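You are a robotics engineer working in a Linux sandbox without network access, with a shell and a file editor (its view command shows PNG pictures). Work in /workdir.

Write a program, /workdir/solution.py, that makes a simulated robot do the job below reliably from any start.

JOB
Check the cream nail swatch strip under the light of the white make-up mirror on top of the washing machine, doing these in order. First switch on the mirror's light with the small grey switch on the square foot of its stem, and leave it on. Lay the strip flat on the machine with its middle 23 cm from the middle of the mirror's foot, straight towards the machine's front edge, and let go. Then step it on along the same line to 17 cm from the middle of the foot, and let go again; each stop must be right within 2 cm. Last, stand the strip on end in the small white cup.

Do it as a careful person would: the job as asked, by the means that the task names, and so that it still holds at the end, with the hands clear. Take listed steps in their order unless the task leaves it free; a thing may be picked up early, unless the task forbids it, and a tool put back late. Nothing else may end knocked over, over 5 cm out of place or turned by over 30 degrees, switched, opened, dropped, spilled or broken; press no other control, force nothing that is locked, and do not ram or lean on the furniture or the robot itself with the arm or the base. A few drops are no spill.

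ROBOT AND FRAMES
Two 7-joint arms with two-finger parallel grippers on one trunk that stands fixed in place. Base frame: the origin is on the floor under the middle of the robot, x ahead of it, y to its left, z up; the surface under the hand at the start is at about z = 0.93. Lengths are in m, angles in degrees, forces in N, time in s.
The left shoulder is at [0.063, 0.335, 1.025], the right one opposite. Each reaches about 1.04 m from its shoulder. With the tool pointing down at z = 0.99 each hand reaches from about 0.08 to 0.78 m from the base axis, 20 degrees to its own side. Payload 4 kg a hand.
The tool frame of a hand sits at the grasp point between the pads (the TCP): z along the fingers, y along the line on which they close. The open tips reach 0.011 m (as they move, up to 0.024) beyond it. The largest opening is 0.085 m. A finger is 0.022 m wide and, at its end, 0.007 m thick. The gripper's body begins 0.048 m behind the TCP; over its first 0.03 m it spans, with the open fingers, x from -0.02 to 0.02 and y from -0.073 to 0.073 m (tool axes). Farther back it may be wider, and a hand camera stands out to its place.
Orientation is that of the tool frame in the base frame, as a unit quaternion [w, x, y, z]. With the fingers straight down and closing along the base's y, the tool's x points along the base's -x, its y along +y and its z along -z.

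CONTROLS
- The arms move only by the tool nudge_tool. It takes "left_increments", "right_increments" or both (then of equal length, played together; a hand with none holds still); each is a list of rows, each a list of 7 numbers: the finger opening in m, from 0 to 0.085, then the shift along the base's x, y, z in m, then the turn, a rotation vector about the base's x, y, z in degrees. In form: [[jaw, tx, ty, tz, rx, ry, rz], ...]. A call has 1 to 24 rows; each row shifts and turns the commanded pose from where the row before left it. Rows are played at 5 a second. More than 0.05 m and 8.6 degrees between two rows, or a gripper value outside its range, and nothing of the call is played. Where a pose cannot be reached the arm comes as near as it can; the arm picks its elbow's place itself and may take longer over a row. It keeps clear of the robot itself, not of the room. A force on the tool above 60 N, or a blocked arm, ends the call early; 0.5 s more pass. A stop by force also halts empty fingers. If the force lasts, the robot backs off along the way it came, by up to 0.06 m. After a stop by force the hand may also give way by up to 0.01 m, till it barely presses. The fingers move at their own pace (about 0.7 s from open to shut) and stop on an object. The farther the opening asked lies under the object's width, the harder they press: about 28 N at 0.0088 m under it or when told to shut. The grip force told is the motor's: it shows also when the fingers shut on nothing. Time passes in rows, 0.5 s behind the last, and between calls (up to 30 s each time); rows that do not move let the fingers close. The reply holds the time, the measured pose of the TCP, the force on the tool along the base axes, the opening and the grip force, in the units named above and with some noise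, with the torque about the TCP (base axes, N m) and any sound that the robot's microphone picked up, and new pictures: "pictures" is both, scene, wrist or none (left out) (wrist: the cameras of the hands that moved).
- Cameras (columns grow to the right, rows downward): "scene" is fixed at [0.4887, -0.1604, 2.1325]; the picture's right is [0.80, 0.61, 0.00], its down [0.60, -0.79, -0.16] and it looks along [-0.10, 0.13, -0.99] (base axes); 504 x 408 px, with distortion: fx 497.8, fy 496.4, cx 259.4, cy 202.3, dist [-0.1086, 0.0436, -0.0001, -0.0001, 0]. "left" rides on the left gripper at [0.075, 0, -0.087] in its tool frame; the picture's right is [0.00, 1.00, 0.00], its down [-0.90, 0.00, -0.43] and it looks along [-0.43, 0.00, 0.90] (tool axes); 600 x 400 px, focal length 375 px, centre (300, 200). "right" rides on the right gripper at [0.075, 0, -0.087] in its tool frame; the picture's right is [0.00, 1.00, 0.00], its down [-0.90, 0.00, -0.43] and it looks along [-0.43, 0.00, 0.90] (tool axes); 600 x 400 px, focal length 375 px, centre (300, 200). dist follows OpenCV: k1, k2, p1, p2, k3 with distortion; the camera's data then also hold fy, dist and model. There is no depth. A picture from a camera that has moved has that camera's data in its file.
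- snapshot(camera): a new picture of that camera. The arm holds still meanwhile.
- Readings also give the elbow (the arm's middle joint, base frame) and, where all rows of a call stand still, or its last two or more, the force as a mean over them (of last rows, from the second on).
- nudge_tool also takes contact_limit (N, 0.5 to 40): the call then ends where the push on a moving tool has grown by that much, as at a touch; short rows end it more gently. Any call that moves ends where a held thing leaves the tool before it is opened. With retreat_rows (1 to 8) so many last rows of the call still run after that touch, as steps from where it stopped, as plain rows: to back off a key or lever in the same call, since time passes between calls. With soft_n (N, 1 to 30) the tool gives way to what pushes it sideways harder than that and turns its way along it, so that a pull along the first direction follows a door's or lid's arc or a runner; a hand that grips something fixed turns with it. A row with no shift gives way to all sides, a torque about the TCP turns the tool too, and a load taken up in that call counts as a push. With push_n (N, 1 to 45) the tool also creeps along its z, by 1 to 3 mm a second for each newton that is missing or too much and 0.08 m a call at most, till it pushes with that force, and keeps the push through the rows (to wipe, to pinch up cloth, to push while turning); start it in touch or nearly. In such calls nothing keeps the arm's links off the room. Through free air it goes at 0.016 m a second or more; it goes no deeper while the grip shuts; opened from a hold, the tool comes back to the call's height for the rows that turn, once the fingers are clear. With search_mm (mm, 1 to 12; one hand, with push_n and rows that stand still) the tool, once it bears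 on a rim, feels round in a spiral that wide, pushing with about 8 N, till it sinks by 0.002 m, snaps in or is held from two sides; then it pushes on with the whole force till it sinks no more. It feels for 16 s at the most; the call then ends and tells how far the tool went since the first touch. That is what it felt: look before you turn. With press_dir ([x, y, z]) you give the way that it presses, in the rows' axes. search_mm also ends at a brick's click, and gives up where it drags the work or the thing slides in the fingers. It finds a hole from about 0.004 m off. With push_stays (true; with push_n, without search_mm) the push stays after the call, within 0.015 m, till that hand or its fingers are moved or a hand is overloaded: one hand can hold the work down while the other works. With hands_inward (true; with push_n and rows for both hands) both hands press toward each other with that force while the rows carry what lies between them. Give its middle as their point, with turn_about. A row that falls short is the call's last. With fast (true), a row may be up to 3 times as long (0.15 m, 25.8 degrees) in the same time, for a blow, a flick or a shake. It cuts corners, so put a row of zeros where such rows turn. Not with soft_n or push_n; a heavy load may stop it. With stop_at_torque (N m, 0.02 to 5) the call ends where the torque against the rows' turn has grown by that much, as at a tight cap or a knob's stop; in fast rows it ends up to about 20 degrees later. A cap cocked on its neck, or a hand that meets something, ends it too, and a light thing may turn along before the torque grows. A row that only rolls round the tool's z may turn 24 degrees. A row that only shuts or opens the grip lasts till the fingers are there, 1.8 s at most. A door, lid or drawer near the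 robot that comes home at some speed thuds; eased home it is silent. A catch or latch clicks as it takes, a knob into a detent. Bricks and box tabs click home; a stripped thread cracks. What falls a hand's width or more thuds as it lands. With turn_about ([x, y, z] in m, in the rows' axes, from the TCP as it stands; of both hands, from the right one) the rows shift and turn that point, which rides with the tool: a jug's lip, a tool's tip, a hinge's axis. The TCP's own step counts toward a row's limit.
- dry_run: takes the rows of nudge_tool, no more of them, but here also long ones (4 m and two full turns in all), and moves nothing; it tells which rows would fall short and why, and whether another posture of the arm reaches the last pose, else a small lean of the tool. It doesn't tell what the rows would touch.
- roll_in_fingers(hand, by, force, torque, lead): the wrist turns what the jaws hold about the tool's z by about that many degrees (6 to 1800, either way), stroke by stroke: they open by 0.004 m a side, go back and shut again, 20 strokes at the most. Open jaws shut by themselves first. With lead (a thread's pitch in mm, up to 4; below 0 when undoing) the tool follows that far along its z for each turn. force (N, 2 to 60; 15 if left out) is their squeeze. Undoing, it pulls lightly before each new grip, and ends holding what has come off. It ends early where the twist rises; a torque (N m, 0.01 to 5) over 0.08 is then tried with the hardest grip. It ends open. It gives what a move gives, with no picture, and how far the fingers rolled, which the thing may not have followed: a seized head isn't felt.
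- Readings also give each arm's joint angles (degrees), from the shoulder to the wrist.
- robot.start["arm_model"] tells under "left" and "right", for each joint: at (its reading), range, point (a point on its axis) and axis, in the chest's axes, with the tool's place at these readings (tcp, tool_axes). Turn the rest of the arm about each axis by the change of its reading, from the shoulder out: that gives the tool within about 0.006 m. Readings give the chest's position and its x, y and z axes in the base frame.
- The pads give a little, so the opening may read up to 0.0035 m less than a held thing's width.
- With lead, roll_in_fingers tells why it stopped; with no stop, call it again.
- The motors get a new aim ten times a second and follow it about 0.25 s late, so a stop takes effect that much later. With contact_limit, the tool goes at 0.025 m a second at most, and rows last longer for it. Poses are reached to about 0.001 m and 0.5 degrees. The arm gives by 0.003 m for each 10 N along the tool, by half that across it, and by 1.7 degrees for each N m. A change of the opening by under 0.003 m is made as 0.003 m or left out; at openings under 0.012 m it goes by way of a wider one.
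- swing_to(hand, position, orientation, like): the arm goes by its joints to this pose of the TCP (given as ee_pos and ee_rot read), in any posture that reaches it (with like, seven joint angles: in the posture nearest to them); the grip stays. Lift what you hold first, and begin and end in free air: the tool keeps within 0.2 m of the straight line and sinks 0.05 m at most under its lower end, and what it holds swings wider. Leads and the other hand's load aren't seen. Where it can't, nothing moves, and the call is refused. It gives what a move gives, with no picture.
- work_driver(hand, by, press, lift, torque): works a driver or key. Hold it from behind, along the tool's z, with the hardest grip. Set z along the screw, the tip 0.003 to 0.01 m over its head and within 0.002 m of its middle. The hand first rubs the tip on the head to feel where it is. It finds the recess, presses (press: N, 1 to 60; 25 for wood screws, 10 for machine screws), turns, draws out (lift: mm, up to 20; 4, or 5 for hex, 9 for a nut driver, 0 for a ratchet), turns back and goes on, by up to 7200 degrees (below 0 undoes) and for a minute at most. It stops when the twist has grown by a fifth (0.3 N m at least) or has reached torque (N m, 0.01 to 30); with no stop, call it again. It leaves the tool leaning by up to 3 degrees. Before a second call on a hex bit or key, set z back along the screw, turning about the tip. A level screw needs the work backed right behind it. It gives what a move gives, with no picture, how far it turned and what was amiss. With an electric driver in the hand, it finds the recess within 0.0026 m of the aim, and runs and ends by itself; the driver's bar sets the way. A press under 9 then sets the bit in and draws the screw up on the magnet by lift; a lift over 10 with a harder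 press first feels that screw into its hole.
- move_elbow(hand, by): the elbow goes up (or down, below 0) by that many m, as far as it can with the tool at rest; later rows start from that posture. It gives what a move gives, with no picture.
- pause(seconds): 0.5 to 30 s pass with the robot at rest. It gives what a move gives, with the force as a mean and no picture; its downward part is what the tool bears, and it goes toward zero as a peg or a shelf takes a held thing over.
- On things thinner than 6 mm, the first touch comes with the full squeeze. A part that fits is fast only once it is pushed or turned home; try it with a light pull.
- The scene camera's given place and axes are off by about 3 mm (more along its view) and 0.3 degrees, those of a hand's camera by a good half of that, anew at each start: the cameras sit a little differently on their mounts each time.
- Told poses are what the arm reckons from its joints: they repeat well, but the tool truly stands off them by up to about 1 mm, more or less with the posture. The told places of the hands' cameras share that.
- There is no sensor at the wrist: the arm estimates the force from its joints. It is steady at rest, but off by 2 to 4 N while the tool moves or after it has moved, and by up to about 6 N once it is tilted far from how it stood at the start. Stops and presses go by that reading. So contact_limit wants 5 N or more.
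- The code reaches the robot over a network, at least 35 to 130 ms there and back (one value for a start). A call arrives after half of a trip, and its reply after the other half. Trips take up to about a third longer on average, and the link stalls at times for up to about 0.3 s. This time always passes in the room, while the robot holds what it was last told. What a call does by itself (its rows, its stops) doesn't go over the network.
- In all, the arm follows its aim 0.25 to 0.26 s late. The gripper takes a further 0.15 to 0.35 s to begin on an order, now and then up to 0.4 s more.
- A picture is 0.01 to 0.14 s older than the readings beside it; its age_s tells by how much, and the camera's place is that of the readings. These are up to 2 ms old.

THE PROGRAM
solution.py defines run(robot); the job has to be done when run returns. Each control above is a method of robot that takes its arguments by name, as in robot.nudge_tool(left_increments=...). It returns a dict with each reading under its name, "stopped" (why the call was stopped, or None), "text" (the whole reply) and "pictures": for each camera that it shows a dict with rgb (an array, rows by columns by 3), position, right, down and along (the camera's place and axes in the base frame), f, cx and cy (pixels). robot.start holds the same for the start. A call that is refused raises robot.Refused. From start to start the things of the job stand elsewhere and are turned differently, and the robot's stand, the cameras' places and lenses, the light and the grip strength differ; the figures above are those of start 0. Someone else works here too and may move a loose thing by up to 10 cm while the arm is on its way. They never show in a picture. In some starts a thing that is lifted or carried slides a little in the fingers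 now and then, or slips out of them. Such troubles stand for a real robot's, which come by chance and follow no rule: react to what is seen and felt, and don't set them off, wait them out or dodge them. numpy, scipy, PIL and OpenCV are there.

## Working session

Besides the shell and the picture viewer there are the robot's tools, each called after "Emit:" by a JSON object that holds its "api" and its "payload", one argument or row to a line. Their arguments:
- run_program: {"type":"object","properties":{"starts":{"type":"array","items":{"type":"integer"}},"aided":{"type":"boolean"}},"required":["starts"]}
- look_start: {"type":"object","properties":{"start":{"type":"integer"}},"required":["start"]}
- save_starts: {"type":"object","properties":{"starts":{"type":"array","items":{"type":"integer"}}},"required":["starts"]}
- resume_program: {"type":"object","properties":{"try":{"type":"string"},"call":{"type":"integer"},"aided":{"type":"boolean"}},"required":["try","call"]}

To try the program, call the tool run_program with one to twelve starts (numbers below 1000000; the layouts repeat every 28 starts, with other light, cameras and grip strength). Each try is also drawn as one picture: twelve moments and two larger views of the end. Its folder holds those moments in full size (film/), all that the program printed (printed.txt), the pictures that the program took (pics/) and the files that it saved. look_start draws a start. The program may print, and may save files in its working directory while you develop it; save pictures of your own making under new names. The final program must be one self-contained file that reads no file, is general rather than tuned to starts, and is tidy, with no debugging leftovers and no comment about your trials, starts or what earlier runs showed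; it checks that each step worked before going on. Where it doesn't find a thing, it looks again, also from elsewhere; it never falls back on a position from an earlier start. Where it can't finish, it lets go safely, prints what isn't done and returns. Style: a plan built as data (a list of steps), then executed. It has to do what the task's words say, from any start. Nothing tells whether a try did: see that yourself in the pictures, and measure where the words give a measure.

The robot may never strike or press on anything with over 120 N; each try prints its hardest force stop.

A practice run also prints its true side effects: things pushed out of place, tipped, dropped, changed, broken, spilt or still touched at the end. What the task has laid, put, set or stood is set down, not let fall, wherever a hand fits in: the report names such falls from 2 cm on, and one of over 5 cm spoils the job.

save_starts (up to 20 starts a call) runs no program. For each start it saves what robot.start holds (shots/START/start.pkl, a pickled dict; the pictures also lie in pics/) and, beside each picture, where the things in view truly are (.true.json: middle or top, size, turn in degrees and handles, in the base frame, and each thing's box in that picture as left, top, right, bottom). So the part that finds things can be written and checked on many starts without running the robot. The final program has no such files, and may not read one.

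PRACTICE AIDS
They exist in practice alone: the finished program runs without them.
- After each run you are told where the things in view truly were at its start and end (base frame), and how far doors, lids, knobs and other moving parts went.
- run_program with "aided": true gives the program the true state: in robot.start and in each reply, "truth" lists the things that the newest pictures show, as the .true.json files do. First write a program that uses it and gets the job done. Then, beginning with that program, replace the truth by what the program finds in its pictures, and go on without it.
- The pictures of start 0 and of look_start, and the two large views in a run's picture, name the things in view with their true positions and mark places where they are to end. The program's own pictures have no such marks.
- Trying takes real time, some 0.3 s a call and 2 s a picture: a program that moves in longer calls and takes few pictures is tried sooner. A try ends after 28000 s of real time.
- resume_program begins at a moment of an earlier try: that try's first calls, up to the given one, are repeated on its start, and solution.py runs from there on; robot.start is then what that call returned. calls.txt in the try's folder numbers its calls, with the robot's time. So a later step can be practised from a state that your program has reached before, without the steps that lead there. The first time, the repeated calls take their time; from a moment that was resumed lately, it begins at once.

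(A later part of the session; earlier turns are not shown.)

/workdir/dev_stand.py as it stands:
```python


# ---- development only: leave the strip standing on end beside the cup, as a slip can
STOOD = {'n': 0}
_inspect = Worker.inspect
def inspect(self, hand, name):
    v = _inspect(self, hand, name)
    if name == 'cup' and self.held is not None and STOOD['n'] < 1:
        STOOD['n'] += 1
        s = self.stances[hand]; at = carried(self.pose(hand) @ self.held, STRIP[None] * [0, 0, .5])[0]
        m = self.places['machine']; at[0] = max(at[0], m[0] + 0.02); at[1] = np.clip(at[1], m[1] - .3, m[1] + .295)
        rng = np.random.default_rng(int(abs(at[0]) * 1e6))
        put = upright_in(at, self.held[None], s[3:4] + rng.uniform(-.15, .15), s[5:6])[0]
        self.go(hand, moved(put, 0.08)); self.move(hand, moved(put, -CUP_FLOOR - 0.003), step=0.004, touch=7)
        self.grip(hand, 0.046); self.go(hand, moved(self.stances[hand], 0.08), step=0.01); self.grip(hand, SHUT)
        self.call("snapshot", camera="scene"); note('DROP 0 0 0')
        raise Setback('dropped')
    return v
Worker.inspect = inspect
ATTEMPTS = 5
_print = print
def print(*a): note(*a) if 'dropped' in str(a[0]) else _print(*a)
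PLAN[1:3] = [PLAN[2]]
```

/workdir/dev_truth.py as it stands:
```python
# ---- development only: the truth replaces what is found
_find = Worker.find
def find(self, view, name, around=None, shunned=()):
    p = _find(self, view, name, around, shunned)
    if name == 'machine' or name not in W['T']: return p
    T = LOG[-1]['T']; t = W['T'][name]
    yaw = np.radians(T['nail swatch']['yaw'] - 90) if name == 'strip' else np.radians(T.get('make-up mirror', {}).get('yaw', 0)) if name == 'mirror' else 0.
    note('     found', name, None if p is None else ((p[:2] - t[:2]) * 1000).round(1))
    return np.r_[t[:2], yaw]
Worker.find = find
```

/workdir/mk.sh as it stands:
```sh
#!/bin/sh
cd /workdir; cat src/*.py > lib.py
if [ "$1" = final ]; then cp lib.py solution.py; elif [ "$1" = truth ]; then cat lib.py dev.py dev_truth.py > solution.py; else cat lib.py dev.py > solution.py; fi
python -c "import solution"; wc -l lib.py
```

```bash
cd /workdir && cat src/3_arm.py src/4_plan.py
```

```text
# ---------------------------------------------------------- the arm's model

def tip_reach(opening):
    """How far the finger tips stand beyond the TCP; they swing on links."""
    return np.sqrt(0.0571 ** 2 - (opening / 2 - 0.005) ** 2) - 0.032


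def hand_spheres(opening):
    """Spheres (x, y, z, radius) in the tool frame that cover fingers, hand and wrist."""
    tip, half = tip_reach(opening), opening / 2
    knuckle = np.array([0, 0.056 + 0.14 * half, -0.06 - 0.55 * half, 0.013])
    side = [(x, half + 0.0035, tip - back, 0.004)
            for x in (-0.0075, 0, 0.0075) for back in np.linspace(0.0035, 0.035, 5)]
    side += [(x, half + 0.007, tip - back, 0.007)
             for x in (-0.004, 0.004) for back in (0.014, 0.024, 0.034)]
    side += [(x, half + 0.011, tip - 0.046, 0.011) for x in (-0.008, 0.008)]
    side += list(np.linspace((0, half + 0.024, tip - 0.048, 0.013), knuckle, 4))
    side += [(0, half + 0.006, tip - 0.06, 0.02), (0, 0.014, -0.072, 0.024)]
    side += [(-0.047, 0.01, z, 0.017) for z in (-0.084, -0.108)] + [(0.055, 0.03, -0.158, 0.024)]
    middle = [(0, 0, z, 0.042) for z in np.arange(-0.11, -0.3, -0.03)]
    middle += [(0.08, 0, -0.097, 0.022), (0.056, 0, -0.115, 0.014), (0.06, 0, -0.158, 0.024)]
    return np.vstack([side, np.multiply(side, (1, -1, 1, 1)), middle])


STRIP_SPHERES = grid(np.linspace(-0.045, 0.045, 7), (-0.01, 0.01), [0.006], [0.006])
# The frame of a strip that lies on its side, in that of its place.
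ON_SIDE = frame((0, STRIP[2] / 2, STRIP[1] / 2), turn("X", np.pi / 2))


class Arm:
    """One arm's kinematics. Its methods take n postures (n, 7) at once."""

    def __init__(self, start, hand):
        model = start["arm_model"][hand]
        chest = frame(start["chest position"], np.transpose(start["chest axes"]))
        self.rest = np.radians(model["at"])
        self.limits = np.radians(model["range"])
        self.points = carried(chest, np.array(model["point"]))
        self.axes = np.array(model["axis"]) @ chest[:3, :3].T
        self.axes /= np.linalg.norm(self.axes, axis=1, keepdims=True)
        tool_axes = Rotation.from_matrix(np.transpose(model["tool_axes"])).as_matrix()
        self.tool = chest @ frame(model["tcp"], tool_axes)

    def forward(self, postures):
        """The tool's poses, then a point on and the direction of each joint's axis."""
        axes, origin, points, directions = np.eye(3), np.zeros((len(postures), 3)), [], []
        for point, axis, angle in zip(self.points, self.axes, (postures - self.rest).T):
            cross, angle = np.cross(np.eye(3), axis), angle[:, None, None]
            points.append(axes @ point + origin)
            axes = axes @ (np.eye(3) + np.sin(angle) * cross + (1 - np.cos(angle)) * (cross @ cross))
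            directions.append(axes @ axis)
            origin = points[-1] - axes @ point
        return frame(origin, axes) @ self.tool, np.stack(points, 1), np.stack(directions, 1)

    def follow(self, postures, goals):
        """The postures that reach nearby poses with the least motion, and what they miss by."""
        for _ in range(3):
            tools, points, axes = self.forward(postures)
            miss = POSE_SCALE * difference(tools, goals)
            effect = POSE_SCALE * np.dstack([np.cross(axes, tools[:, None, :3, 3] - points), axes])
            damped = np.swapaxes(effect, 1, 2) @ effect + 1e-4 * np.eye(6)
            postures = postures + (effect @ np.linalg.solve(damped, miss[..., None]))[..., 0]
        return postures, np.linalg.norm(miss, axis=1)

    def spheres(self, postures, opening, held=None):
        """Centres (n, m, 3) and radii (m) of spheres on the arm and on a strip held so."""
        tools, points, _ = self.forward(postures)
        hand = hand_spheres(opening)
        centres = [carried(tools, hand[:, :3])]
        centres += [np.linspace(points[:, a], points[:, a + 2], 7, axis=1)[:, 1:] for a in (1, 3)]
        radii = [hand[:, 3], np.full(12, 0.06)]
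        if held is not None:
            centres.append(carried(tools @ held, STRIP_SPHERES[:, :3]))
            radii.append(STRIP_SPHERES[:, 3])
        return np.concatenate(centres, 1), np.concatenate(radii)


# ---------------------------------------------------------------- planning

# A box in a thing's frame whose upright edges may be rounded, and the gaps to it
# that a move needs and that it would like.
Solid = namedtuple("Solid", "pose half rounding need wish")


def block(x0, x1, y0, y1, z0, z1, need, wish):
    low, high = np.array([x0, y0, z0]), np.array([x1, y1, z1])
    return Solid(frame((low + high) / 2), (high - low) / 2, 0.0, need, wish)


def drum(pose, radius, half_height, need, wish):
    return Solid(pose, np.array([radius, radius, half_height]), radius, need, wish)


# The machine's frame has its origin at the middle of the top's front edge, x to the back.
SOLIDS = {
    "machine": [block(-0.04, 0.7, -1.0, 0.33, -1.0, -0.002, 0.0, 0.001),
                block(0.33, 0.7, -1.0, 1.0, 0.52, 1.2, 0.015, 0.05),      # wall cabinet
                block(0.64, 0.8, -1.0, 1.0, 0.0, 0.6, 0.0, 0.03),         # wall
                block(-1.0, 0.7, 0.68, 1.0, -1.0, 1.2, 0.01, 0.06)],      # heater and side wall
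    "mirror": [block(-0.069, 0.069, -0.058, 0.056, 0.0, 0.027, 0.001, 0.006),
               block(-0.040, -0.020, -0.066, -0.05, 0.0, 0.027, 0.001, 0.006),
               drum(frame((0, 0.025, 0.07)), 0.008, 0.05, 0.005, 0.02),
               drum(frame(HEAD_CENTRE, turn("X", np.pi / 2)), 0.107, 0.012, 0.008, 0.04)],
    "cup": [drum(frame(UP * CUP_HEIGHT / 2), CUP_RADIUS, CUP_HEIGHT / 2, 0.005, 0.03)],
    "pot": [drum(frame(UP * 0.009), 0.022, 0.009, 0.002, 0.015)],
}
POLE = drum(frame((-0.03, 0, 1.3)), 0.05, 0.5, 0.03, 0.08)

# A stretch of a route: where it ends, the fingers' opening, the frame of a held strip
# in the tool's, whether it may bend, and the thing that it is meant to enter.
Leg = namedtuple("Leg", "goal opening held bends enters", defaults=(None, False, None))
BENDS = np.array([(0, 0, 0), (-0.05, 0, 0), (0, 0.05, 0), (0, -0.05, 0), (0, 0, 0.06), (0, 0, 0.12),
                  (-0.1, 0, 0.05), (-0.2, 0, 0.05), (0, 0.12, 0.03), (0, -0.12, 0.03)])


def solids_at(places):
    """The (name, solid) pairs of the things whose places are known, in the base frame."""
    return [(name, solid._replace(pose=standing(places[name]) @ solid.pose))
            for name in SOLIDS if name in places for solid in SOLIDS[name]]


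def gaps(solid, centres, radii):
    """The gap between a solid and the nearest of each row of spheres."""
    local = (centres - np.float32(solid.pose[:3, 3])) @ np.float32(solid.pose[:3, :3])
    beyond = np.abs(local) - np.float32(solid.half - [solid.rounding, solid.rounding, 0])
    x, y, z = np.moveaxis(np.maximum(beyond, 0), -1, 0)
    side = np.maximum(np.sqrt(x * x + y * y) - np.float32(solid.rounding), 0)
    return (np.sqrt(side * side + z * z) - np.float32(radii)).min(-1)


def crowding(gap, need, wish):
    """A cost that is 0 from the gap wished for on, and endless under the one needed."""
    return np.where(gap < need, np.inf, np.maximum((wish - gap) / (wish - need), 0) ** 2)


def path(start, goal, bend, shift, spin):
    """Stances from start to goal in steps of that size at most, bulging by bend."""
    change = np.abs(goal - start)
    count = max(np.max(np.linalg.norm(change[..., :3], axis=-1)
                       + 4 * np.linalg.norm(bend, axis=-1)) / shift,
                np.max(np.hypot(change[..., 3] + change[..., 5], change[..., 4])) / spin)
    share = np.linspace(0, 1, int(count) + 2).reshape((-1,) + (1,) * np.ndim(goal))
    stances = start + share * (goal - start)
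    stances[..., :3] += 4 * share * (1 - share) * bend
    return stances


def try_leg(arm, solids, postures, starts, leg):
    """For n ways to go a leg: the costs, the postures at the end and the best bends."""
    bends = BENDS if leg.bends else BENDS[:1]
    ways = np.repeat(np.arange(len(postures)), len(bends))
    bends = np.tile(bends, (len(postures), 1))
    held = None if leg.held is None else leg.held[ways]
    solids = [solid for name, solid in solids if name != leg.enters]
    posture, cost = postures[ways], 2 * np.linalg.norm(bends, axis=1)
    spaces, slacks = [], []
    for pose in tool_pose(path(starts[ways], leg.goal[ways], bends, 0.05, 0.2)):
        previous, (posture, miss) = posture, arm.follow(posture, pose)
        stride = np.abs(posture - previous).max(1)
        cost += np.where(miss < 0.003, 0.1 * stride + 5 * np.maximum(stride - 0.25, 0), np.inf)
        centres, radii = arm.spheres(posture, leg.opening, held)
        centres = np.float32(centres)
        spaces.append([gaps(solid, centres, radii) for solid in solids])
        slacks.append(np.minimum(posture - arm.limits[:, 0], arm.limits[:, 1] - posture).min(1))
    # A leg that begins in a tight spot may leave it.
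    for solid, gap in zip(solids, np.moveaxis(spaces, 1, 0)):
        cost += crowding(gap[1:].min(0), np.minimum(solid.need, gap[0] - 0.001), solid.wish)
    cost += crowding(np.min(slacks[1:], 0), np.minimum(0.06, slacks[0] - 0.01), 0.4)
    best = np.arange(0, len(ways), len(ways) // len(postures))
    best = best + cost.reshape(len(postures), -1).argmin(1)
    return cost[best], posture[best], bends[best]


def try_route(arm, solids, posture, stance, legs, costs):
    """Add to the costs of n options what their legs cost from this posture and stance."""
    costs = costs.copy()
    postures, stances = np.tile(posture, (len(costs), 1)), np.tile(stance, (len(costs), 1))
    for leg in legs:
        live = np.flatnonzero(np.isfinite(costs))
        if not len(live):
            break
        # Options that have been alike so far are tried once.
        _, unlike, copies = np.unique(np.c_[postures, leg.goal][live].round(5), axis=0,
                                      return_index=True, return_inverse=True)
        tried = live[unlike]
        part = leg._replace(goal=leg.goal[tried], held=None if leg.held is None else leg.held[tried])
        cost, ends, _ = try_leg(arm, solids, postures[tried], stances[tried], part)
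        costs[live] += cost[copies.ravel()]
        postures[live], stances = ends[copies.ravel()], leg.goal
    return costs


def tips_at(point, azimuth, lean, opening):
    """The stance(s) with the lowest edge of the finger tips at a point."""
    stance = columns(*np.moveaxis(point, -1, 0), azimuth, lean, 0)
    edge = columns(-0.011 * np.sign(lean), 0, tip_reach(opening))
    stance[..., :3] -= (tool_pose(stance)[..., :3, :3] @ edge[..., None])[..., 0]
    return stance


def moved(stance, up=0.0, back=0.0, aside=0.0):
    """The stance(s) raised, drawn back along the fingers and shifted along their closing line."""
    axes = tool_pose(stance)[..., :3, :3]
    stance = stance.copy()
    stance[..., :3] += up * UP + (axes @ columns(0, aside, -back)[..., None])[..., 0]
    return stance


def hover(stance):
    """From where the hand's camera sees the place of a stance well."""
    return moved(stance, up=0.04, back=0.075)


def pinch(place, azimuth, lean, along, aside):
    """The stances that pinch a strip lying at a place, that far off its middle,
    and the pinched strip's frame in the tool's."""
    azimuth = azimuth + wrapped(place[2], np.pi)
    spot = place[:2] + along[:, None] * heading(azimuth)
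    stance = tips_at(columns(*spot.T, TOP + 0.0015), azimuth, lean, STRIP[1])
    held = np.linalg.inv(tool_pose(stance)) @ standing(columns(*place[:2], azimuth))
    return moved(stance, aside=aside), held


def roomy_places(places, count=5):
    """Places for the strip that lie clear of the other things and not far off, the best first."""
    others = [places[name] for name in ("mirror", "cup", "pot") if name in places]

    def merit(spot):
        return min(0.18, *(apart(spot, other) for other in others)) - 0.1 * apart(spot, places["strip"])

    spots = grid((0.12, 0.19, 0.26), np.linspace(-0.2, 0.2, 5), [0])
    spots = sorted(carried(standing(places["machine"]), spots), key=merit, reverse=True)
    return [np.r_[spot[:2], places["machine"][2]] for spot in spots[:count]]


def way_out(places):
    """The short shift that takes the strip best clear of other things and of the top's edges."""
    shifts = ring(0.04, 0)
    ends = standing(places["strip"] + shifts)
    centres, radii = carried(ends, STRIP_SPHERES[:, :3]), STRIP_SPHERES[:, 3]
    x, y = (np.linalg.inv(standing(places["machine"])) @ ends)[:, :2, 3].T
    room = [gaps(solid, centres, radii) for name, solid in solids_at(places) if name != "machine"]
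    room = np.min([*room, x - 0.02, 0.3 - np.abs(y)], 0)
    remote = np.linalg.norm(ends[:, :2, 3] - roomy_places(places)[0][:2], axis=1)
    return shifts[np.argmax(np.minimum(room, 0.08) - 0.3 * remote)]


def upright_in(cup, held, azimuth, roll):
    """The stances at which a held strip stands on the cup's floor."""
    lean = np.pi / 2 - np.arctan2(held[..., 2, 0], held[..., 0, 0])
    stance = columns(cup[0], cup[1], TOP + CUP_FLOOR, azimuth, lean, roll)
    lower_end = carried(tool_pose(stance) @ held, STRIP[None] * [0.5, 0, 0.5])[:, 0]
    stance[:, :3] += stance[:, :3] - lower_end
    return stance


# A route turns the known places and n options into legs. Its first leg ends where
# the hand's camera sees the thing to be worked on.

def press_route(places, options):
    azimuth, lean = options.T
    spot = carried(standing(places["mirror"]), ROCKER_ON_END[None])[0]
    touch = tips_at(spot, azimuth, lean, SHUT)
    return [Leg(hover(touch), WIDE, bends=True), Leg(moved(touch, 0.008), SHUT), Leg(touch, SHUT)]


def drag_route(places, options):
    azimuth, lean = options.T
    touch = tips_at(np.r_[places["strip"][:2], TOP + STRIP[2]], azimuth, lean, SHUT)
    end = touch + np.r_[way_out(places), 0, 0, 0]
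    return [Leg(hover(touch), WIDE, bends=True), Leg(moved(touch, LIFT), SHUT), Leg(touch, SHUT),
            Leg(end, SHUT), Leg(moved(end, LIFT), SHUT), Leg(hover(end), WIDE)]


def taking(take, held, opening):
    """The legs that take the strip at a stance and lift it."""
    return [Leg(hover(take), WIDE, bends=True), Leg(moved(take, LIFT), opening),
            Leg(take, opening), Leg(moved(take, LIFT), STRIP[1], held)]


def pick_route(places, options):
    return taking(*pinch(places["strip"], *options.T[:4]), AROUND_STRIP)


def roomy_pick_route(places, options):
    return taking(*pinch(places["strip"], *options.T[:4]), AROUND_STRIP + 0.008)


def lay_route(places, options):
    _, lean, along, _, azimuth = options.T
    put, held = pinch(places["stop"], azimuth, lean, along, 0.0)
    return pick_route(places, options) + [
        Leg(moved(put, LIFT), STRIP[1], held, bends=True), Leg(put, AROUND_STRIP),
        Leg(moved(put, LIFT), AROUND_STRIP), Leg(hover(put), WIDE)]


def insert_route(places, options, held):
    azimuth, roll, aside = options.T[-3:]
    held = np.broadcast_to(held, (len(options), 4, 4))
    behind = places["cup"][:2] - 0.06 * heading(azimuth)
    watch = columns(*behind.T, TOP + CUP_HEIGHT + 0.115, azimuth, np.radians(42), roll)
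    put = upright_in(places["cup"], held, azimuth, roll)
    return [Leg(moved(watch, aside=aside), STRIP[1], held, bends=True),
            Leg(moved(put, CUP_HEIGHT + 0.008), STRIP[1], held),
            Leg(put, AROUND_STRIP, enters="cup"), Leg(hover(put), WIDE, enters="cup")]


def cup_route(places, options, on_end=False):
    take, held = pinch(places["strip"], *options.T[:4])
    if on_end:
        take = moved(upright_in(places["strip"], held, take[:, 3], options[:, -2]), -CUP_FLOOR)
    return taking(take, held, AROUND_STRIP) + insert_route(places, options, held)


def options_of(*choices):
    """All combinations of (value, cost) choices, as rows of values and their summed costs."""
    values = grid(*[[value for value, _ in choice] for choice in choices])
    return values, grid(*[[cost for _, cost in choice] for choice in choices]).sum(1)


def angles(degrees, best=0.0, cost=0.0):
    """Choices of an angle that cost so much for each degree off the best one."""
    return [(np.radians(value), cost * abs(value - best)) for value in degrees]


HALF_TURNS = angles((0, -180, 180), 0, 0.001)
OFF_CENTRE = [(0, 0), (-0.004, 0.6), (0.004, 0.6)]      # makes room for one of the fingers
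PICK_CHOICES = (HALF_TURNS, angles((-15, 0, 15, 30, 45), 22, 0.003),
                [(0, 0), (-0.02, 0.2), (0.02, 0.2), (-0.035, 0.8), (0.035, 0.8)])
INSERT_CHOICES = (angles(range(-120, 121, 20)), angles((-180, 180)), [(-0.06, 0), (0.06, 0)])
PRESS_OPTIONS = options_of(angles(range(-150, 151, 15), 45, 0.002),
                           angles((20, 30, 40, 50, 60), 35, 0.005))
DRAG_OPTIONS = options_of(angles(range(-150, 151, 30), 0, 0.002), angles((15, 30, 45, 60), 15, 0.01))
PICK_OPTIONS = options_of(*PICK_CHOICES, [(0, 0)])
LAY_OPTIONS = options_of(*PICK_CHOICES, OFF_CENTRE, HALF_TURNS + angles((-90, -45, 45, 90), 0, 0.04))
CUP_OPTIONS = options_of(HALF_TURNS, angles((30, 40, 48), 48, 0.04), [(-0.039, 0)], [(0, 0)],
                         *INSERT_CHOICES)
INSERT_OPTIONS = options_of(*INSERT_CHOICES)
```

```bash
cd /workdir && cat src/5_job.py
```

```text
# --------------------------------------------------------------- the robot

# Joint angles at which either arm is out of the other's way and of the scene camera's.
PARKED = np.radians([15, -17, 28, 101, 3, 80, 23])
PARKED_ROOM = {"left": block(-0.1, 0.42, 0.34, 0.6, 1.1, 1.6, 0.02, 0.08),
               "right": block(-0.1, 0.42, -0.6, -0.34, 1.1, 1.6, 0.02, 0.08)}
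# Stances from which a hand's camera can search the machine's top.
LOOKOUTS = [(hand, np.r_[0.36, side * y, 1.22, np.radians([side * azimuth, lean, 0])])
            for hand, side in (("right", -1), ("left", 1))
            for y, azimuth, lean in ((0.2, 0, 20), (0.24, 0, 45), (0.2, -15, 60))]


class Body:
    """The robot's controls, and what is known of its state."""

    def __init__(self, robot):
        self.robot = robot
        self.readings = dict(robot.start)
        self.arms = {hand: Arm(robot.start, hand) for hand in HANDS}
        self.stances = {hand: stance_near(self.pose(hand), np.zeros(6)) for hand in HANDS}
        self.openings = dict.fromkeys(HANDS, WIDE)
        self.heard = None

    def call(self, control, **arguments):
        try:
            reply = getattr(self.robot, control)(**arguments)
        except self.robot.Refused as refusal:
            raise Setback(f"{control} was refused: {refusal}") from refusal
        self.readings.update(reply)
        self.heard = reply.get("heard")
        return reply

    def posture(self, hand):
        return np.radians(self.readings[f"{hand}_joint angles"])

    def pose(self, hand):
        w, x, y, z = self.readings[f"{hand}_ee_rot"]
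        return frame(self.readings[f"{hand}_ee_pos"], Rotation.from_quat([x, y, z, w]).as_matrix())

    def width(self, hand):
        return self.readings[f"{hand}_gripper_width"]

    def holds(self, hand):
        return self.openings[hand] == SHUT and self.width(hand) > 0.007

    def grip(self, hand, opening):
        if opening != self.openings[hand]:
            self.openings[hand] = opening
            self.call("nudge_tool", **{f"{hand}_increments": [[opening] + [0.0] * 6] * 2})

    def move(self, hand, goal, bend=(0, 0, 0), step=0.035, touch=None, press=None):
        """Move towards a stance; returns why it stopped, if it did.

        With touch it ends at that force; with press it pushes down that hard meanwhile.
        """
        stances = path(self.stances[hand], goal, np.array(bend), step, 0.12)
        poses = tool_pose(stances)
        steps = difference(poses[:-1], poses[1:])
        rows = columns(self.openings[hand], *steps.T[:3], *np.degrees(steps.T[3:]))
        guard = {"contact_limit": touch} if touch else {}
        if press:
            guard = {"push_n": press, "press_dir": [0, 0, -1]}
        for part in np.array_split(rows, (len(rows) + 23) // 24):
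            stopped = self.call("nudge_tool", **{f"{hand}_increments": part.tolist()}, **guard)["stopped"]
            if stopped:
                nearest = stances[np.argmin(distances(self.pose(hand), poses))]
                self.stances[hand] = stance_near(self.pose(hand), nearest)
                return stopped
        self.stances[hand] = stance_near(self.pose(hand), goal) if press else goal
        return None

    def go(self, hand, goal, **manner):
        """Move to a stance through what should be free air, and make up for a small miss."""
        for tolerance in (0.0035, 0.005, 0.007):
            stopped = self.move(hand, goal, **manner)
            if stopped:
                raise Setback(stopped)
            if distances(self.pose(hand), tool_pose(goal[None]))[0] < tolerance:
                return
            self.stances[hand], manner = stance_near(self.pose(hand), goal), {"touch": 10}
        raise Setback("the arm fell short")

    def swing(self, hand, posture):
        pose = self.arms[hand].forward(posture[None])[0][0]
        x, y, z, w = Rotation.from_matrix(pose[:3, :3]).as_quat().tolist()
        stopped = self.call("swing_to", hand=hand, position=pose[:3, 3].tolist(),
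                            orientation=[w, x, y, z], like=np.degrees(posture).tolist())["stopped"]
        self.stances[hand] = stance_near(self.pose(hand) if stopped else pose, np.zeros(6))
        if stopped:
            raise Setback(stopped)

    def view(self, camera):
        """A new picture in which the robot's own arms are masked."""
        view = View(self.call("snapshot", camera=camera)["pictures"][camera])
        for hand, arm in self.arms.items():
            centres, radii = arm.spheres(self.posture(hand)[None], min(self.width(hand), WIDE))
            view.hide_spheres(centres[0], radii + 0.002)
        return view


# ----------------------------------------------------------------- the job

class Worker(Body):
    """Keeps track of the things on the machine and works on them."""

    def __init__(self, robot):
        super().__init__(robot)
        self.places = {}
        self.shapes = {}            # in which the things were last seen
        self.lost = set(SHAPES)     # things whose places can't be trusted
        self.measured = set()       # things whose places were taken from close by
        self.marks = {}             # places as the less exact scene camera sees them
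        self.finders = {}           # the cameras whose finds still await a close look
        self.doubted = []           # (camera, thing, place) that a close look didn't bear out
        self.vain_looks = []        # tool poses from which a close look found nothing
        self.parked = set()
        self.held = None            # the strip's frame in the tool's
        self.taken_at = None        # the stance at which the strip was picked up
        self.setbacks = 0           # within the present step
        self.troubled = False       # whether there has been a setback at all

    # Looking

    def find(self, view, name, around=None, shunned=()):
        """The best sighting of a thing, anywhere or around a place; None if it isn't there."""
        bounds, guesses = np.array([0.15, 0.6, -0.28, 0.28]), []
        if name != "machine":
            bounds = np.repeat(self.places["machine"][:2], 2) + (0.0, 0.6, -0.38, 0.315)
        if around is not None:
            bounds = np.clip(square(around, 0.13), bounds[[0, 0, 2, 2]], bounds[[1, 1, 3, 3]])
            guesses = [around, around + (0, 0, np.pi)]
        shunned = [*shunned, *(self.places[other] for other in {"pot", "cup"} - {name} - self.lost)]
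        shapes = [SHAPES[name]]
        if name == "strip" and self.troubled:
            shapes += [STRIP_FACE_DOWN, STRIP_ON_SIDE, STRIP_ON_END]
        found = [s for shape in shapes for s in sightings(view, shape, bounds, guesses)
                 if all(apart(s.place, other) > 0.03 for other in shunned)]
        return max(found, key=lambda s: 2 * s.fit + s.weakest + s.seen, default=None)

    def view(self, camera, of=None):
        """A new picture with the arms masked, and for a close one what else is in the way."""
        view = super().view(camera)
        for hand in HANDS:
            if self.held is not None and self.holds(hand):
                view.hide_hull(carried(self.pose(hand) @ self.held, *HULLS["strip"]))
        if of not in (None, "mirror"):
            self.mask(view, "mirror")
        return view

    def mask(self, view, name):
        """Hide a thing that stands in the way of seeing others."""
        if name not in self.lost:
            for points in HULLS.get(name, ()):
                view.hide_hull(carried(standing(self.places[name]), points))

    def has_left(self, view, name, place, leeway):
        """Whether a view shows that a thing is no longer at a place."""
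        there = settle(view, self.shapes[name], place)
        found = self.find(view, name, place) if there.seen > 0.6 else None
        if found is not None:
            return apart((found if found.fit > there.fit + 0.05 else there).place, place) > leeway
        return there.seen > 0.35 and there.fit < 0.3 * min(there.seen / 0.6, 1)

    def accept(self, name, sighting):
        self.places[name], self.shapes[name] = sighting.place, sighting.shape
        self.lost.discard(name)

    def lose(self, name):
        self.lost.add(name)
        self.measured.discard(name)
        self.marks.pop(name, None)

    def look(self, camera):
        """Notice in a new picture what has moved, and search it for what is lost."""
        view, scene = self.view(camera), camera == "scene"
        for name in SHAPES:
            if scene and name != "machine" and name not in self.lost:
                leeway = 0.006 if name in self.marks else 0.02
                if self.has_left(view, name, self.marks.get(name, self.places[name]), leeway):
                    self.lose(name)
            if name in self.lost and (name != "strip" or self.held is None):
                doubted = [doubt[2] for doubt in self.doubted if doubt[:2] == (camera, name)]
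                found = self.find(view, name, shunned=doubted)
                if found is not None:
                    self.accept(name, found)
                    self.finders[name] = camera
                    if scene:
                        self.marks[name] = found.place
            if "machine" in self.lost:
                break
            self.mask(view, name)
        # The scene camera is off by about as much everywhere as it is at the mirror.
        if "mirror" in self.marks.keys() & self.measured:
            error = (self.marks["mirror"] - self.places["mirror"]) * (1, 1, 0)
            for name in self.marks.keys() - self.measured:
                self.places[name] = self.marks[name] - error

    def cameras(self):
        """The cameras to look through in turn, each with a new point of view."""
        yield "scene"
        if len(self.parked) < len(HANDS):
            self.park(*HANDS)
            yield "scene"
        for hand, stance in LOOKOUTS:
            self.travel(hand, Leg(stance[None], WIDE, bends=True))
            yield hand

    def locate(self, *names):
        """Bring the places up to date, looking from elsewhere until these things are found."""
        for camera in self.cameras():
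            self.look(camera)
            missing = self.lost & {"machine", *names}
            if not missing:
                return
        self.doubted.clear()
        raise Setback("not found: " + ", ".join(sorted(missing)))

    def inspect(self, hand, name):
        """Measure a thing's place with the camera of a hand that is over it."""
        view = self.view(hand, of=name)
        found, finder = self.find(view, name, self.places[name]), self.finders.pop(name, None)
        if found is None:
            self.doubted.append((finder, name, self.places[name]))
            self.vain_looks.append(self.pose(hand))
            self.lose(name)
            raise Setback(f"the {name} isn't where it was expected")
        if name in self.marks and apart(found.place, self.marks[name]) > 0.02:
            del self.marks[name]
        self.accept(name, found)
        self.measured.add(name)
        return view

    def sees_strip_in_cup(self):
        return any(stands_in_cup(self.view(camera), self.places["cup"]) for camera in self.cameras())

    # Getting about

    def solids(self, hand):
        """What the arm has to keep clear of, with the other arm parked."""
        robot = [POLE] + [PARKED_ROOM[other] for other in HANDS if other != hand]
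        return solids_at(self.places) + [("robot", solid) for solid in robot]

    def costs(self, hand, legs, costs):
        return try_route(self.arms[hand], self.solids(hand), self.posture(hand),
                         self.stances[hand], legs, costs)

    def travel(self, hand, leg, **manner):
        """Go a leg by the best way round what stands in between."""
        self.park(*(other for other in HANDS if other != hand))
        cost, _, bend = try_leg(self.arms[hand], self.solids(hand), self.posture(hand)[None],
                                self.stances[hand][None], leg)
        if not np.isfinite(cost[0]):
            raise Setback("there is no free way")
        self.parked.discard(hand)
        self.go(hand, leg.goal[0], bend=bend[0], **manner)

    def park(self, *hands):
        for hand in hands:
            if hand in self.parked:
                continue
            if self.places:
                home = stance_near(self.arms[hand].forward(PARKED[None])[0][0], np.zeros(6))
                with contextlib.suppress(Setback):
                    self.travel(hand, Leg(home[None], self.width(hand), bends=True))
            self.swing(hand, PARKED)
            self.parked.add(hand)

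    def choose(self, route, options, hands=HANDS, **supposed):
        """The hand and the option (as one row) that go a route best; None if none can."""
        values, costs = options
        # After a setback other options get their turn, above all those with a new point of view.
        costs = costs + np.random.default_rng(self.setbacks).random(len(costs)) * 0.2 * self.setbacks
        least, choice = np.inf, None
        for part in np.array_split(np.argsort(costs), 1 + len(costs) // 160):
            legs = route({**self.places, **supposed}, values[part])
            repeats = sum(distances(pose, tool_pose(legs[0].goal)) < 0.06 for pose in self.vain_looks)
            for hand in hands if costs[part[0]] < least else ():
                totals = self.costs(hand, legs, costs[part] + repeats)
                if totals.min() < least:
                    least, choice = totals.min(), (hand, values[part[totals.argmin()], None])
        return choice

    def survey(self, name, route, options, hands=HANDS):
        """Bring a hand over a thing and measure its place; returns the hand and its route."""
        for _ in range(4):
            choice = self.choose(route, options, hands)
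            if choice is None:
                raise Setback(f"there is no way to the {name}")
            hand, option = choice
            self.travel(hand, route(self.places, option)[0])
            if self.held is None:
                self.grip(hand, WIDE)
            self.inspect(hand, name)
            legs = route(self.places, option)
            settled = np.abs((legs[0].goal[0] - self.stances[hand]) * POSE_SCALE).max() < 0.025
            if settled and np.isfinite(self.costs(hand, legs[1:], np.zeros(1))[0]):
                return hand, legs
        raise Setback(f"the {name} can't be got in reach")

    def approach(self, name, route, options, hands=HANDS):
        """Survey a thing, go close over it and see that it is still there."""
        for _ in range(3):
            hand, legs = self.survey(name, route, options, hands)
            if self.held is None:
                self.grip(hand, legs[1].opening)
            self.go(hand, legs[1].goal[0], touch=10)
            if not self.has_left(self.view(hand, of=name), name, self.places[name], 0.006):
                return hand, legs
            self.go(hand, legs[0].goal[0])
            self.locate(name)
        raise Setback(f"the {name} doesn't stay in one place")

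    # Handling the strip

    def lower(self, hand, leg, touch):
        """Go down a leg until something is felt; returns how far that was above its end."""
        self.move(hand, leg.goal[0], step=0.003, touch=touch)
        return self.stances[hand][2] - leg.goal[0, 2]

    def pick(self, hand, take, lift):
        if self.lower(hand, take, 8) > 0.003:
            raise Setback("a finger met something beside the strip")
        self.grip(hand, SHUT)
        self.lose("strip")
        flat, on_side = np.abs(self.width(hand) - STRIP[1:]) < 0.005
        if not (flat or on_side):
            raise Setback("the fingers didn't close on the strip")
        self.held = lift.held[0] if flat else lift.held[0] @ ON_SIDE
        self.taken_at = take.goal[0]
        self.go(hand, lift.goal[0], step=0.01)

    def set_down(self, hand, put, *retreat):
        """Lower the strip until it rests, let go and draw back."""
        above = self.stances[hand]
        early = self.lower(hand, put._replace(goal=moved(put.goal, -0.002)), 7) > 0.016
        if not self.holds(hand):
            raise Setback("the strip slipped out of the fingers")
        if early:
            self.go(hand, above, step=0.01)
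            raise Setback("the strip met something on its way down")
        self.grip(hand, put.opening)
        self.held = None
        for leg in retreat:
            self.go(hand, leg.goal[0], step=0.015)

    def free_strip(self):
        """Slide the strip under the finger tips until there is room to pinch it."""
        for _ in range(3):
            if self.choose(roomy_pick_route, PICK_OPTIONS) or not self.choose(drag_route, DRAG_OPTIONS):
                return
            hand, (_, _, touch, end, *retreat) = self.approach("strip", drag_route, DRAG_OPTIONS)
            shift = end.goal[0] - touch.goal[0]
            self.lower(hand, touch._replace(goal=moved(touch.goal, -0.002)), 7)
            self.move(hand, self.stances[hand] + shift, step=0.003, press=10)
            self.lose("strip")
            for leg in retreat:
                self.go(hand, leg.goal[0], step=0.015)
            self.grip(hand, WIDE)
            self.inspect(hand, "strip")

    def shift_strip(self, place):
        """Take the strip, lay it down at a place and measure where it lies."""
        self.places["stop"] = place
        hand, (_, _, take, lift, carry, *put_down) = self.approach("strip", lay_route, LAY_OPTIONS)
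        self.pick(hand, take, lift)
        self.travel(hand, carry)
        self.set_down(hand, *put_down)
        self.grip(hand, WIDE)
        self.places["strip"] = place
        self.inspect(hand, "strip")

    def withdraw(self):
        """Put back what is held, let go and park the arms."""
        self.troubled = True
        for hand in HANDS:
            if self.holds(hand) and self.held is not None:
                way_back = Leg(moved(self.taken_at, LIFT)[None], STRIP[1], self.held[None], bends=True)
                with contextlib.suppress(Setback):
                    self.travel(hand, way_back)
                on_top = moved(self.stances[hand], TOP - self.stances[hand][2])
                self.move(hand, on_top, step=0.004, touch=7)
            if self.holds(hand):
                self.grip(hand, min(WIDE, self.width(hand) + 0.016))
            if self.stances[hand][2] < TOP + 0.1:
                self.move(hand, moved(self.stances[hand], LIFT), step=0.01)
                self.move(hand, hover(self.stances[hand]))
        self.held = None
        self.park(*HANDS)
        for hand in HANDS:
            self.grip(hand, WIDE)

    # The steps

    def switch_on(self):
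        self.locate("mirror")
        for force in (18, 28, 40):
            hand, (watch, above, touch) = self.approach("mirror", press_route, PRESS_OPTIONS)
            self.lower(hand, touch._replace(goal=moved(touch.goal, -0.006 - 0.0013 * force)), force)
            clicked = "click" in str(self.heard)
            self.go(hand, above.goal[0], step=0.01)
            self.go(hand, watch.goal[0])
            self.grip(hand, WIDE)
            glow = ring_glow(self.inspect(hand, "mirror"), self.places["mirror"])
            dark = glow < -0.15
            if glow > -0.03 or (clicked and not dark):
                return
        raise Setback("the light doesn't come on")

    def stop(self, distance):
        """The place that far from the middle of the foot, towards the front edge."""
        self.locate("mirror")
        if "mirror" not in self.measured:
            self.survey("mirror", press_route, PRESS_OPTIONS)
        foot = carried(standing(self.places["mirror"]), FOOT_MIDDLE[None])[0, :2]
        yaw = self.places["machine"][2]
        return np.r_[foot - distance * heading(yaw), yaw]

    def lay(self, distance):
        stop = self.stop(distance)
        if "strip" in self.lost:
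            self.locate("strip")
        self.free_strip()
        self.shift_strip(stop)
        if self.shapes["strip"] is STRIP_ON_SIDE:
            raise Setback("the strip lies on its side")
        miss = apart(self.places["strip"], self.stop(distance))
        if miss > 0.01:
            raise Setback(f"the strip lies {100 * miss:.1f} cm off its stop")

    def make_room(self):
        """Lay the strip in a roomier place if it can't be taken to the cup from where it is."""
        if self.shapes["strip"] is STRIP_ON_END or self.choose(cup_route, CUP_OPTIONS):
            return
        self.free_strip()
        for place in roomy_places(self.places):
            if (self.choose(cup_route, CUP_OPTIONS, strip=place)
                    and self.choose(lay_route, LAY_OPTIONS, stop=place)):
                self.shift_strip(place)
                return

    def stand_in_cup(self):
        self.locate("cup")
        if "strip" in self.lost:
            try:
                self.locate("strip")
            except Setback:
                if self.sees_strip_in_cup():
                    return
                raise
        self.make_room()
        hand, (_, _, take, lift, *_) = self.approach(
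            "strip", lambda *plan: cup_route(*plan, self.shapes["strip"] is STRIP_ON_END), CUP_OPTIONS)
        self.pick(hand, take, lift)
        self.look("scene")
        _, (_, _, *put_down) = self.approach(
            "cup", lambda places, options: insert_route(places, options, self.held),
            INSERT_OPTIONS, [hand])
        self.set_down(hand, *put_down)
        self.park(hand)
        if not self.sees_strip_in_cup():
            raise Setback("the strip isn't seen in the cup")


Step = namedtuple("Step", "words action arguments")

PLAN = [
    Step("switch on the mirror's light", Worker.switch_on, ()),
    Step("lay the strip 23 cm from the mirror's foot", Worker.lay, (0.23,)),
    Step("step the strip on to 17 cm from the mirror's foot", Worker.lay, (0.17,)),
    Step("stand the strip on end in the cup", Worker.stand_in_cup, ()),
]
ATTEMPTS = 10


def carry_out(worker, step):
    """Try a step until it has worked, starting afresh after each setback."""
    for attempt in range(ATTEMPTS):
        worker.setbacks = attempt
        try:
            step.action(worker, *step.arguments)
            return True
        except Setback as setback:
            print(f"Setback while trying to {step.words}: {setback}")
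            with contextlib.suppress(Setback):
                worker.withdraw()
    return False


def run(robot):
    worker = Worker(robot)
    with contextlib.suppress(Setback):
        worker.park(*HANDS)
    for index, step in enumerate(PLAN):
        if not carry_out(worker, step):
            print("Not done: " + "; ".join(left.words for left in PLAN[index:]))
            return
        print(f"Done: {step.words}")
```

```bash
cd /workdir && cat dev.py dev_slip.py brief.py drops.py L.py q5.py stops.py; python stops.py 032 14009:.777:-.157 14010:.891:-.111 14011:.775:.013 14012:.712:.001 14013:.684:-.094 14014:.709:.013 14015:.78:-.112 14016:.766:.052 14017:.739:-.019 14018:.793:-.036
```

```text
# ---- development only
import pickle, time, traceback, builtins
_run = run
np.set_printoptions(precision=4, suppress=True, linewidth=200)
LOG = []
W = {}
OUT = []
def note(*a): OUT.append(' '.join(str(x) for x in a))
def print(*a): note(*a); builtins.print(str(a[0]).replace('Setback while trying to ', 'SB ')[:150]) if not str(a[0]).startswith('Done') else None
def _truth(reply):
    T = {t['name']: t for t in reply.get('truth', [])}
    out = {}
    if 'mirror light switch' in T: out['mirror'] = np.array(T['mirror light switch']['pivot'][:2]) - [.037, -.033]
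    for k, n in (('strip', 'nail swatch'), ('cup', 'rinsing cup'), ('pot', 'gel polish pot')):
        if n in T: out[k] = np.array(T[n]['centre'])
    return T, out
_call = Body.call
def call(self, control, **a):
    W['w'] = self; W['n'] = W.get('n', 0) + 1
    r = _call(self, control, **a)
    if control == 'snapshot':
        T, out = _truth(r); W['T'] = out
        p = dict(r['pictures'][a['camera']]); p['rgb'] = cv2.imencode('.png', p['rgb'])[1]
        LOG.append(dict(n=W['n'], camera=a['camera'], picture=p, T=T, truth=out, readings={k: v for k, v in self.readings.items() if k not in ('pictures', 'truth', 'arm_model')},
                        places=dict(self.places), held=self.held, stack=[f.name for f in traceback.extract_stack()[-9:-1]]))
        s = T.get('nail swatch')
        note(f"  {W['n']} snap {a['camera']}", {k: v.round(3).tolist() for k, v in out.items()}, s and (s['yaw'], s['tilt']))
    else:
        h = a.get('hand') or ('left' if 'left_increments' in a else 'right')
        note(f"  {W['n']} t{r['t']} {control[:5]} {h[0]} {r[h + '_ee_pos']} q{np.round(r[h + '_joint angles']).astype(int).tolist()} w{r[h + '_gripper_width']} F{r[h + '_wrist_force']}", r.get('heard') or '', (r['stopped'] or '')[:110])
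    return r
Body.call = call
def _wrap(name, show):
    f = getattr(Worker, name)
    def g(self, *a, **k):
        t = time.process_time(); r = f(self, *a, **k); note(f'  -> {name} {time.process_time() - t:.1f}s', show(self, r, *a)); return r
    setattr(Worker, name, g)
def _err(w, n): return f"{n} {w.places[n][:2].round(3)} {np.degrees(w.places[n][2]):.1f}" + (f" e{((w.places[n][:2] - W['T'][n][:2]) * 1000).round(1)}" if n in W['T'] else '')
_wrap('choose', lambda w, r, *a: r)
_wrap('has_left', lambda w, r, v, n, *a: (n, bool(r)))
_wrap('lower', lambda w, r, *a: round(r, 4))
_wrap('sees_strip_in_cup', lambda w, r, *a: r)
_wrap('inspect', lambda w, r, h, n, *a: _err(w, n) + (f' glow {ring_glow(r, w.places[n]):.2f}' if n == 'mirror' else ''))
_wrap('look', lambda w, r, *a: (' | '.join(_err(w, n) for n in w.places if n != 'stop'), w.lost))
def run(robot):
    try: _run(robot)
    except Exception: note(traceback.format_exc()); traceback.print_exc()
    pickle.dump(LOG, open('log.pkl', 'wb')); open('dev.txt', 'w').write('\n'.join(OUT) + '\n')


# ---- development only: let the strip fall on the way to the cup
DROPS = {'n': 0}
_move = Body.move
def move(self, hand, goal, bend=(0, 0, 0), step=0.035, touch=None, press=None):
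    stack = [f.name for f in traceback.extract_stack()]
    if self.held is not None and 'survey' in stack and 'stand_in_cup' in stack and 'shift_strip' not in stack and DROPS['n'] < 2 and goal[2] - self.stances[hand][2] > 0.1:
        DROPS['n'] += 1
        rng = np.random.default_rng(int(abs(goal[0]) * 1e6))
        stances = path(self.stances[hand], goal, np.array(bend), step, 0.12)
        k = int(np.argmax(stances[:, 2] > stances[0, 2] + rng.uniform(0.02, 0.075))) + 1
        k = min(k, 24); poses = tool_pose(stances[:k + 1]); steps = difference(poses[:-1], poses[1:])
        rows = columns(0.0, *steps.T[:3], *np.degrees(steps.T[3:])); rows[-2:, 0] = 0.036
        self.call("nudge_tool", **{f"{hand}_increments": rows.tolist()})
        self.call("nudge_tool", **{f"{hand}_increments": [[0.036] + [0] * 6] * 2})
        self.stances[hand] = stance_near(self.pose(hand), stances[k])
        self.call("nudge_tool", **{f"{hand}_increments": [[0.036, 0, 0, 0.02, 0, 0, 0]] * 2 + [[0, 0, 0, 0, 0, 0, 0]] * 2})
        self.stances[hand] = stance_near(self.pose(hand), stances[k])
        self.call("snapshot", camera="scene")
        note('DROP', k, len(stances), round(stances[k, 2] - stances[0, 2] + LIFT, 3))
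        return "dropped"
    return _move(self, hand, goal, bend, step, touch, press)
Body.move = move
ATTEMPTS = 12
_print = print
def print(*a): note(*a) if 'dropped' in str(a[0]) else _print(*a)
import sys,re,glob
# the decisions of a run, in short
for d in sorted(glob.glob(f'runs/{int(sys.argv[1]):03d}_start*')):
    if len(sys.argv)>2 and d.split('start')[1] not in sys.argv[2:]: continue
    print('==',d); n=0; out=[]
    for l in open(d+'/dev.txt'):
        l=l.strip(); m=re.match(r'(\d+) ',l)
        if m: n=int(m.group(1))
        if l.startswith('-> choose'): out.append(f"{n}:C"+re.sub(r'\s+|array|[()\[\]\']','',l.split('s',2)[2]))
        elif l.startswith('-> inspect'): out.append(f"{n}:"+re.sub(r'\[[^e]*\] ','',l.split('s ',1)[1],count=1).replace('  ',' '))
        elif l.startswith('-> has_left') and 'True' in l: out.append(f"{n}:LEFT"+l.split('s ',1)[1].split(',')[0])
        elif l.startswith('-> lower') and not l.endswith(' 0.0'): out.append(f"{n}:low {l.split()[-1]}")
        elif l.startswith('-> sees'): out.append(f"{n}:incup {l.split()[-1]}")
        elif l.startswith(('Setback','Not','Trace')): out.append(f"{n}:{l.upper()[-60:]}")
        elif l.startswith('Done'): out.append('DONE\n')
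        elif m and 'stopped' in l and 'as much as was asked' not in l: out.append(f"{n}:STOP {l[l.index('stopped'):][:90]}")
        elif m and ('thud' in l): out.append(f"{n}:THUD")
    print(' '.join(out).rstrip())
import sys, glob, pickle, re
for d in sorted(glob.glob(f'runs/{int(sys.argv[1]):03d}_*')):
    L = pickle.load(open(d + '/log.pkl', 'rb')); lines = open(d + '/dev.txt').read().split('\n'); out = []
    for i, l in enumerate(lines):
        if l.startswith('DROP'):
            n = int(lines[i - 1].split()[0])
            e = next((e for e in L if e['n'] > n and 'nail swatch' in e['T']), None)
            if e is None: out.append(f'{n}: gone'); continue
            s = e['T']['nail swatch']; cup = next((x['truth']['cup'] for x in L if x['n'] > n and 'cup' in x['truth']), [0, 0, 0])
            out.append(f"{n}:h{l.split()[3]} z{s['centre'][2]:.3f} t{s['tilt']:.0f} dcup{((s['centre'][0]-cup[0])**2+(s['centre'][1]-cup[1])**2)**.5:.2f}")
    print(d[5:], ' | '.join(out), '||', [l[:60] for l in lines if l.startswith(('Done: stand', 'Not done'))])
import pickle,sys,glob,cv2,numpy as np
from lib import *
ST=pickle.load(open('shots/0/start.pkl','rb')); ARMS={h:Arm(ST,h) for h in HANDS}
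def log(*runs):
    out=[]
    for run in runs:
        for d in sorted(glob.glob(f'runs/{int(run):03d}_*/log.pkl')):
            L=pickle.load(open(d,'rb')); s=d.split('start')[1].split('/')[0]
            for e in L:
                if 'mirror light switch' in e['T']: e['truth']['mirror']=np.array(e['T']['mirror light switch']['pivot'][:2])-[.037,-.033]
            for e in L: e['run']=int(run); e['start']=s; e['id']=f"{run}/{s}:{e['n']}"
            out+=L
    return out
def pic(e):
    p=dict(e['picture']); p['rgb']=cv2.imdecode(p['rgb'],1); return p
def view(e):
    v=View(pic(e)); r=e['readings']
    for h,a in ARMS.items():
        c,rad=a.spheres(np.radians([r[h+'_joint angles']]),min(r[h+'_gripper_width'],WIDE)); v.hide_spheres(c[0],rad+.002)
    return v
def draw(v,pts,im,col=(0,255,0),k=1):
    u,w,d=v.project(pts)
    for a,b in zip(u,w):
        if abs(a)<5000 and abs(b)<5000: cv2.circle(im,(int(round((a+.5)*k-.5)),int(round((b+.5)*k-.5))),0 if k==1 else 1,col,-1)
def bgr(v,mask=False):
    im=np.ascontiguousarray(v.camera['rgb'][:,:,::-1])
    if mask: im[(v.clear>0)!=(cv2.erode(v.clear,None)>0)]=(255,0,255)
    return im
def sheet(tiles,cols,out='m1.png'):
    h=max(t.shape[0] for t in tiles); w=max(t.shape[1] for t in tiles)
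    tiles=[np.pad(t,((0,h-t.shape[0]),(0,w-t.shape[1]),(0,0))) for t in tiles]; tiles+=[tiles[0]*0]*(-len(tiles)%cols)
    cv2.imwrite(out,np.vstack([np.hstack(tiles[i:i+cols]) for i in range(0,len(tiles),cols)]))
def label(im,t): cv2.putText(im,str(t),(3,14),0,.45,(0,0,255)); return im

def ortho(v,place,z,xr,yr,res=0.0002):
    xs=np.arange(*xr,res); ys=np.arange(*yr,res)[::-1]
    P=columns(xs[None,:],ys[:,None],z)
    return v.sample(P@standing(place)[:3,:3].T+standing(place)[:3,3],v.light,v.yellow)
def show(a,xr,yr,res=0.0002,pc=(1,99)):
    lo,hi=np.percentile(a,pc); im=cv2.cvtColor(np.uint8(np.clip((a-lo)/(hi-lo),0,1)*255),cv2.COLOR_GRAY2BGR)
    for x in np.arange(-.1,.1,.01):
        for y in np.arange(-.1,.1,.01):
            cv2.circle(im,(int(round((x-xr[0])/res)),int(round((yr[1]-y)/res))),2 if abs(x*y)<1e-9 else 1,(0,0,255),-1)
    return im
import json,cv2,pickle,collections,multiprocessing as mp,numpy as np,lib,L
from lib import *
key=lambda s:2*s.fit+s.weakest+s.seen
def load(f):
    p=json.load(open(f[:-3]+'json')); p['rgb']=cv2.imread(f)[...,::-1]; return View(p)
R=dict(pickle.load(open('q4.pkl','rb')))
hard=[f'runs/030_start11206/pics/{n}_right.png' for n in('039','063')]
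for f in hard: R[f]=[[(np.array([.4194,-.0736,0]),1)]]
def job(f):
    v=load(f); ref=max((x for row in R[f] for x in row if x),key=lambda x:x[1])[0]; rng=np.random.default_rng(0); C=collections.Counter()
    for k in range(60):
        g=ref+np.r_[rng.normal(0,.003,2),rng.normal(0,.02)+np.pi*(k%2)]; b=square(g,.13)
        old=sightings(v,SHAPES['strip'],b); extra=[s for s in (settle(v,SHAPES['strip'],x) for x in (g,g+(0,0,np.pi))) if believable(v,s)]
        for n,ss in(('old',old),('new',old+extra)):
            s=max(ss,key=key,default=None); C[n+(' none' if s is None else ' ok' if apart(s.place,ref)<.006 else ' off')]+=1
    return f,dict(sorted(C.items()))
def job2(e):
    v=L.view(e); s=e['T'].get('nail swatch'); g=e['pl']['strip']
    for pts in HULLS['mirror']: v.hide_hull(carried(standing(e['pl']['mirror']),pts))
    b=np.repeat(e['pl']['machine'][:2],2)+(0,.6,-.38,.315); b=np.clip(square(g,.13),b[[0,0,2,2]],b[[1,1,3,3]]); out=[]
    for gs in((),(g,g+(0,0,np.pi))):
        f=[r for sh in(SHAPES['strip'],STRIP_FACE_DOWN,STRIP_ON_SIDE) for r in sightings(v,sh,b,gs) if all(apart(r.place,e['truth'][o])>.03 for o in('cup','pot') if o in e['truth'])]
        r=max(f,key=key,default=None); out.append('none' if r is None else 'ok' if s and apart(r.place,s['centre'])<.009 else 'off')
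    return tuple(out)
with mp.Pool(2) as P:
    for r in P.imap(job,hard): print(*r,flush=True)
    print(collections.Counter(P.map(job2,[e for e in pickle.load(open('e42_set.pkl','rb')) if e['kind']=='close'],4)))
"""stops.py RUN start:x:y ...  (x, y: true switch middle at the end) -> where the strip lay in the program's hand pictures"""
import sys, glob, json, os, numpy as np, cv2
from lib import *
run = sys.argv[1]
for arg in sys.argv[2:]:
    s, x, y = arg.split(':'); sw = np.array([float(x), float(y)])
    goals = {d: sw + [-0.037 - d / 100, 0.028] for d in (23, 17)}
    d = f'runs/{int(run):03d}_start{s}'; out = []
    files = sorted(glob.glob(d + '/pics/*.png'))
    for k, f in enumerate(files):
        # the look after letting go is the hand picture that comes right before a scene picture
        if 'scene' in f or k < 3 or k + 1 >= len(files) or 'scene' not in files[k + 1]: continue
        p = json.load(open(f[:-3] + 'json')); p['rgb'] = cv2.imread(f)[..., ::-1]
        v = View(p); g = (goals[23] + goals[17]) / 2
        if v.eye[2] > 1.25: continue
        ss = sightings(v, SHAPES['strip'], square(g, 0.06))
        if ss:
            pl = max(ss, key=lambda s: s.fit + s.weakest / 2).place; dd = min(goals, key=lambda d: apart(goals[d], pl))
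            out.append(f"{os.path.basename(f)[:5]} {dd}cm off {1000 * apart(goals[dd], pl):.0f}mm")
    print(s, ' | '.join(out))
14009 039_r 23cm off 0mm | 064_l 17cm off 3mm | 072_l 17cm off 2mm
14010 042_l 23cm off 6mm | 063_l 17cm off 3mm | 071_l 17cm off 3mm
14011 040_r 23cm off 5mm | 064_l 17cm off 4mm | 072_l 17cm off 4mm
14012 042_l 23cm off 4mm | 063_l 17cm off 4mm | 071_l 17cm off 4mm
14013 064_l 23cm off 2mm | 085_l 17cm off 2mm | 093_l 17cm off 3mm
14014 040_r 23cm off 1mm | 064_l 17cm off 2mm
14015 042_l 23cm off 7mm | 063_l 17cm off 6mm | 071_l 17cm off 6mm
14016 066_r 23cm off 8mm | 086_r 17cm off 8mm | 097_l 17cm off 7mm | 113_l 17cm off 9mm
14017 040_r 23cm off 5mm | 061_r 17cm off 5mm | 069_r 17cm off 5mm
14018 040_r 23cm off 1mm | 061_r 17cm off 2mm | 069_r 17cm off 3mm
```

```bash
cd /workdir && export OMP_NUM_THREADS=1 && ./mk.sh && cat lib.py dev.py dev_stand.py > solution.py && python -c "import solution"
```

```text
1270 lib.py
```

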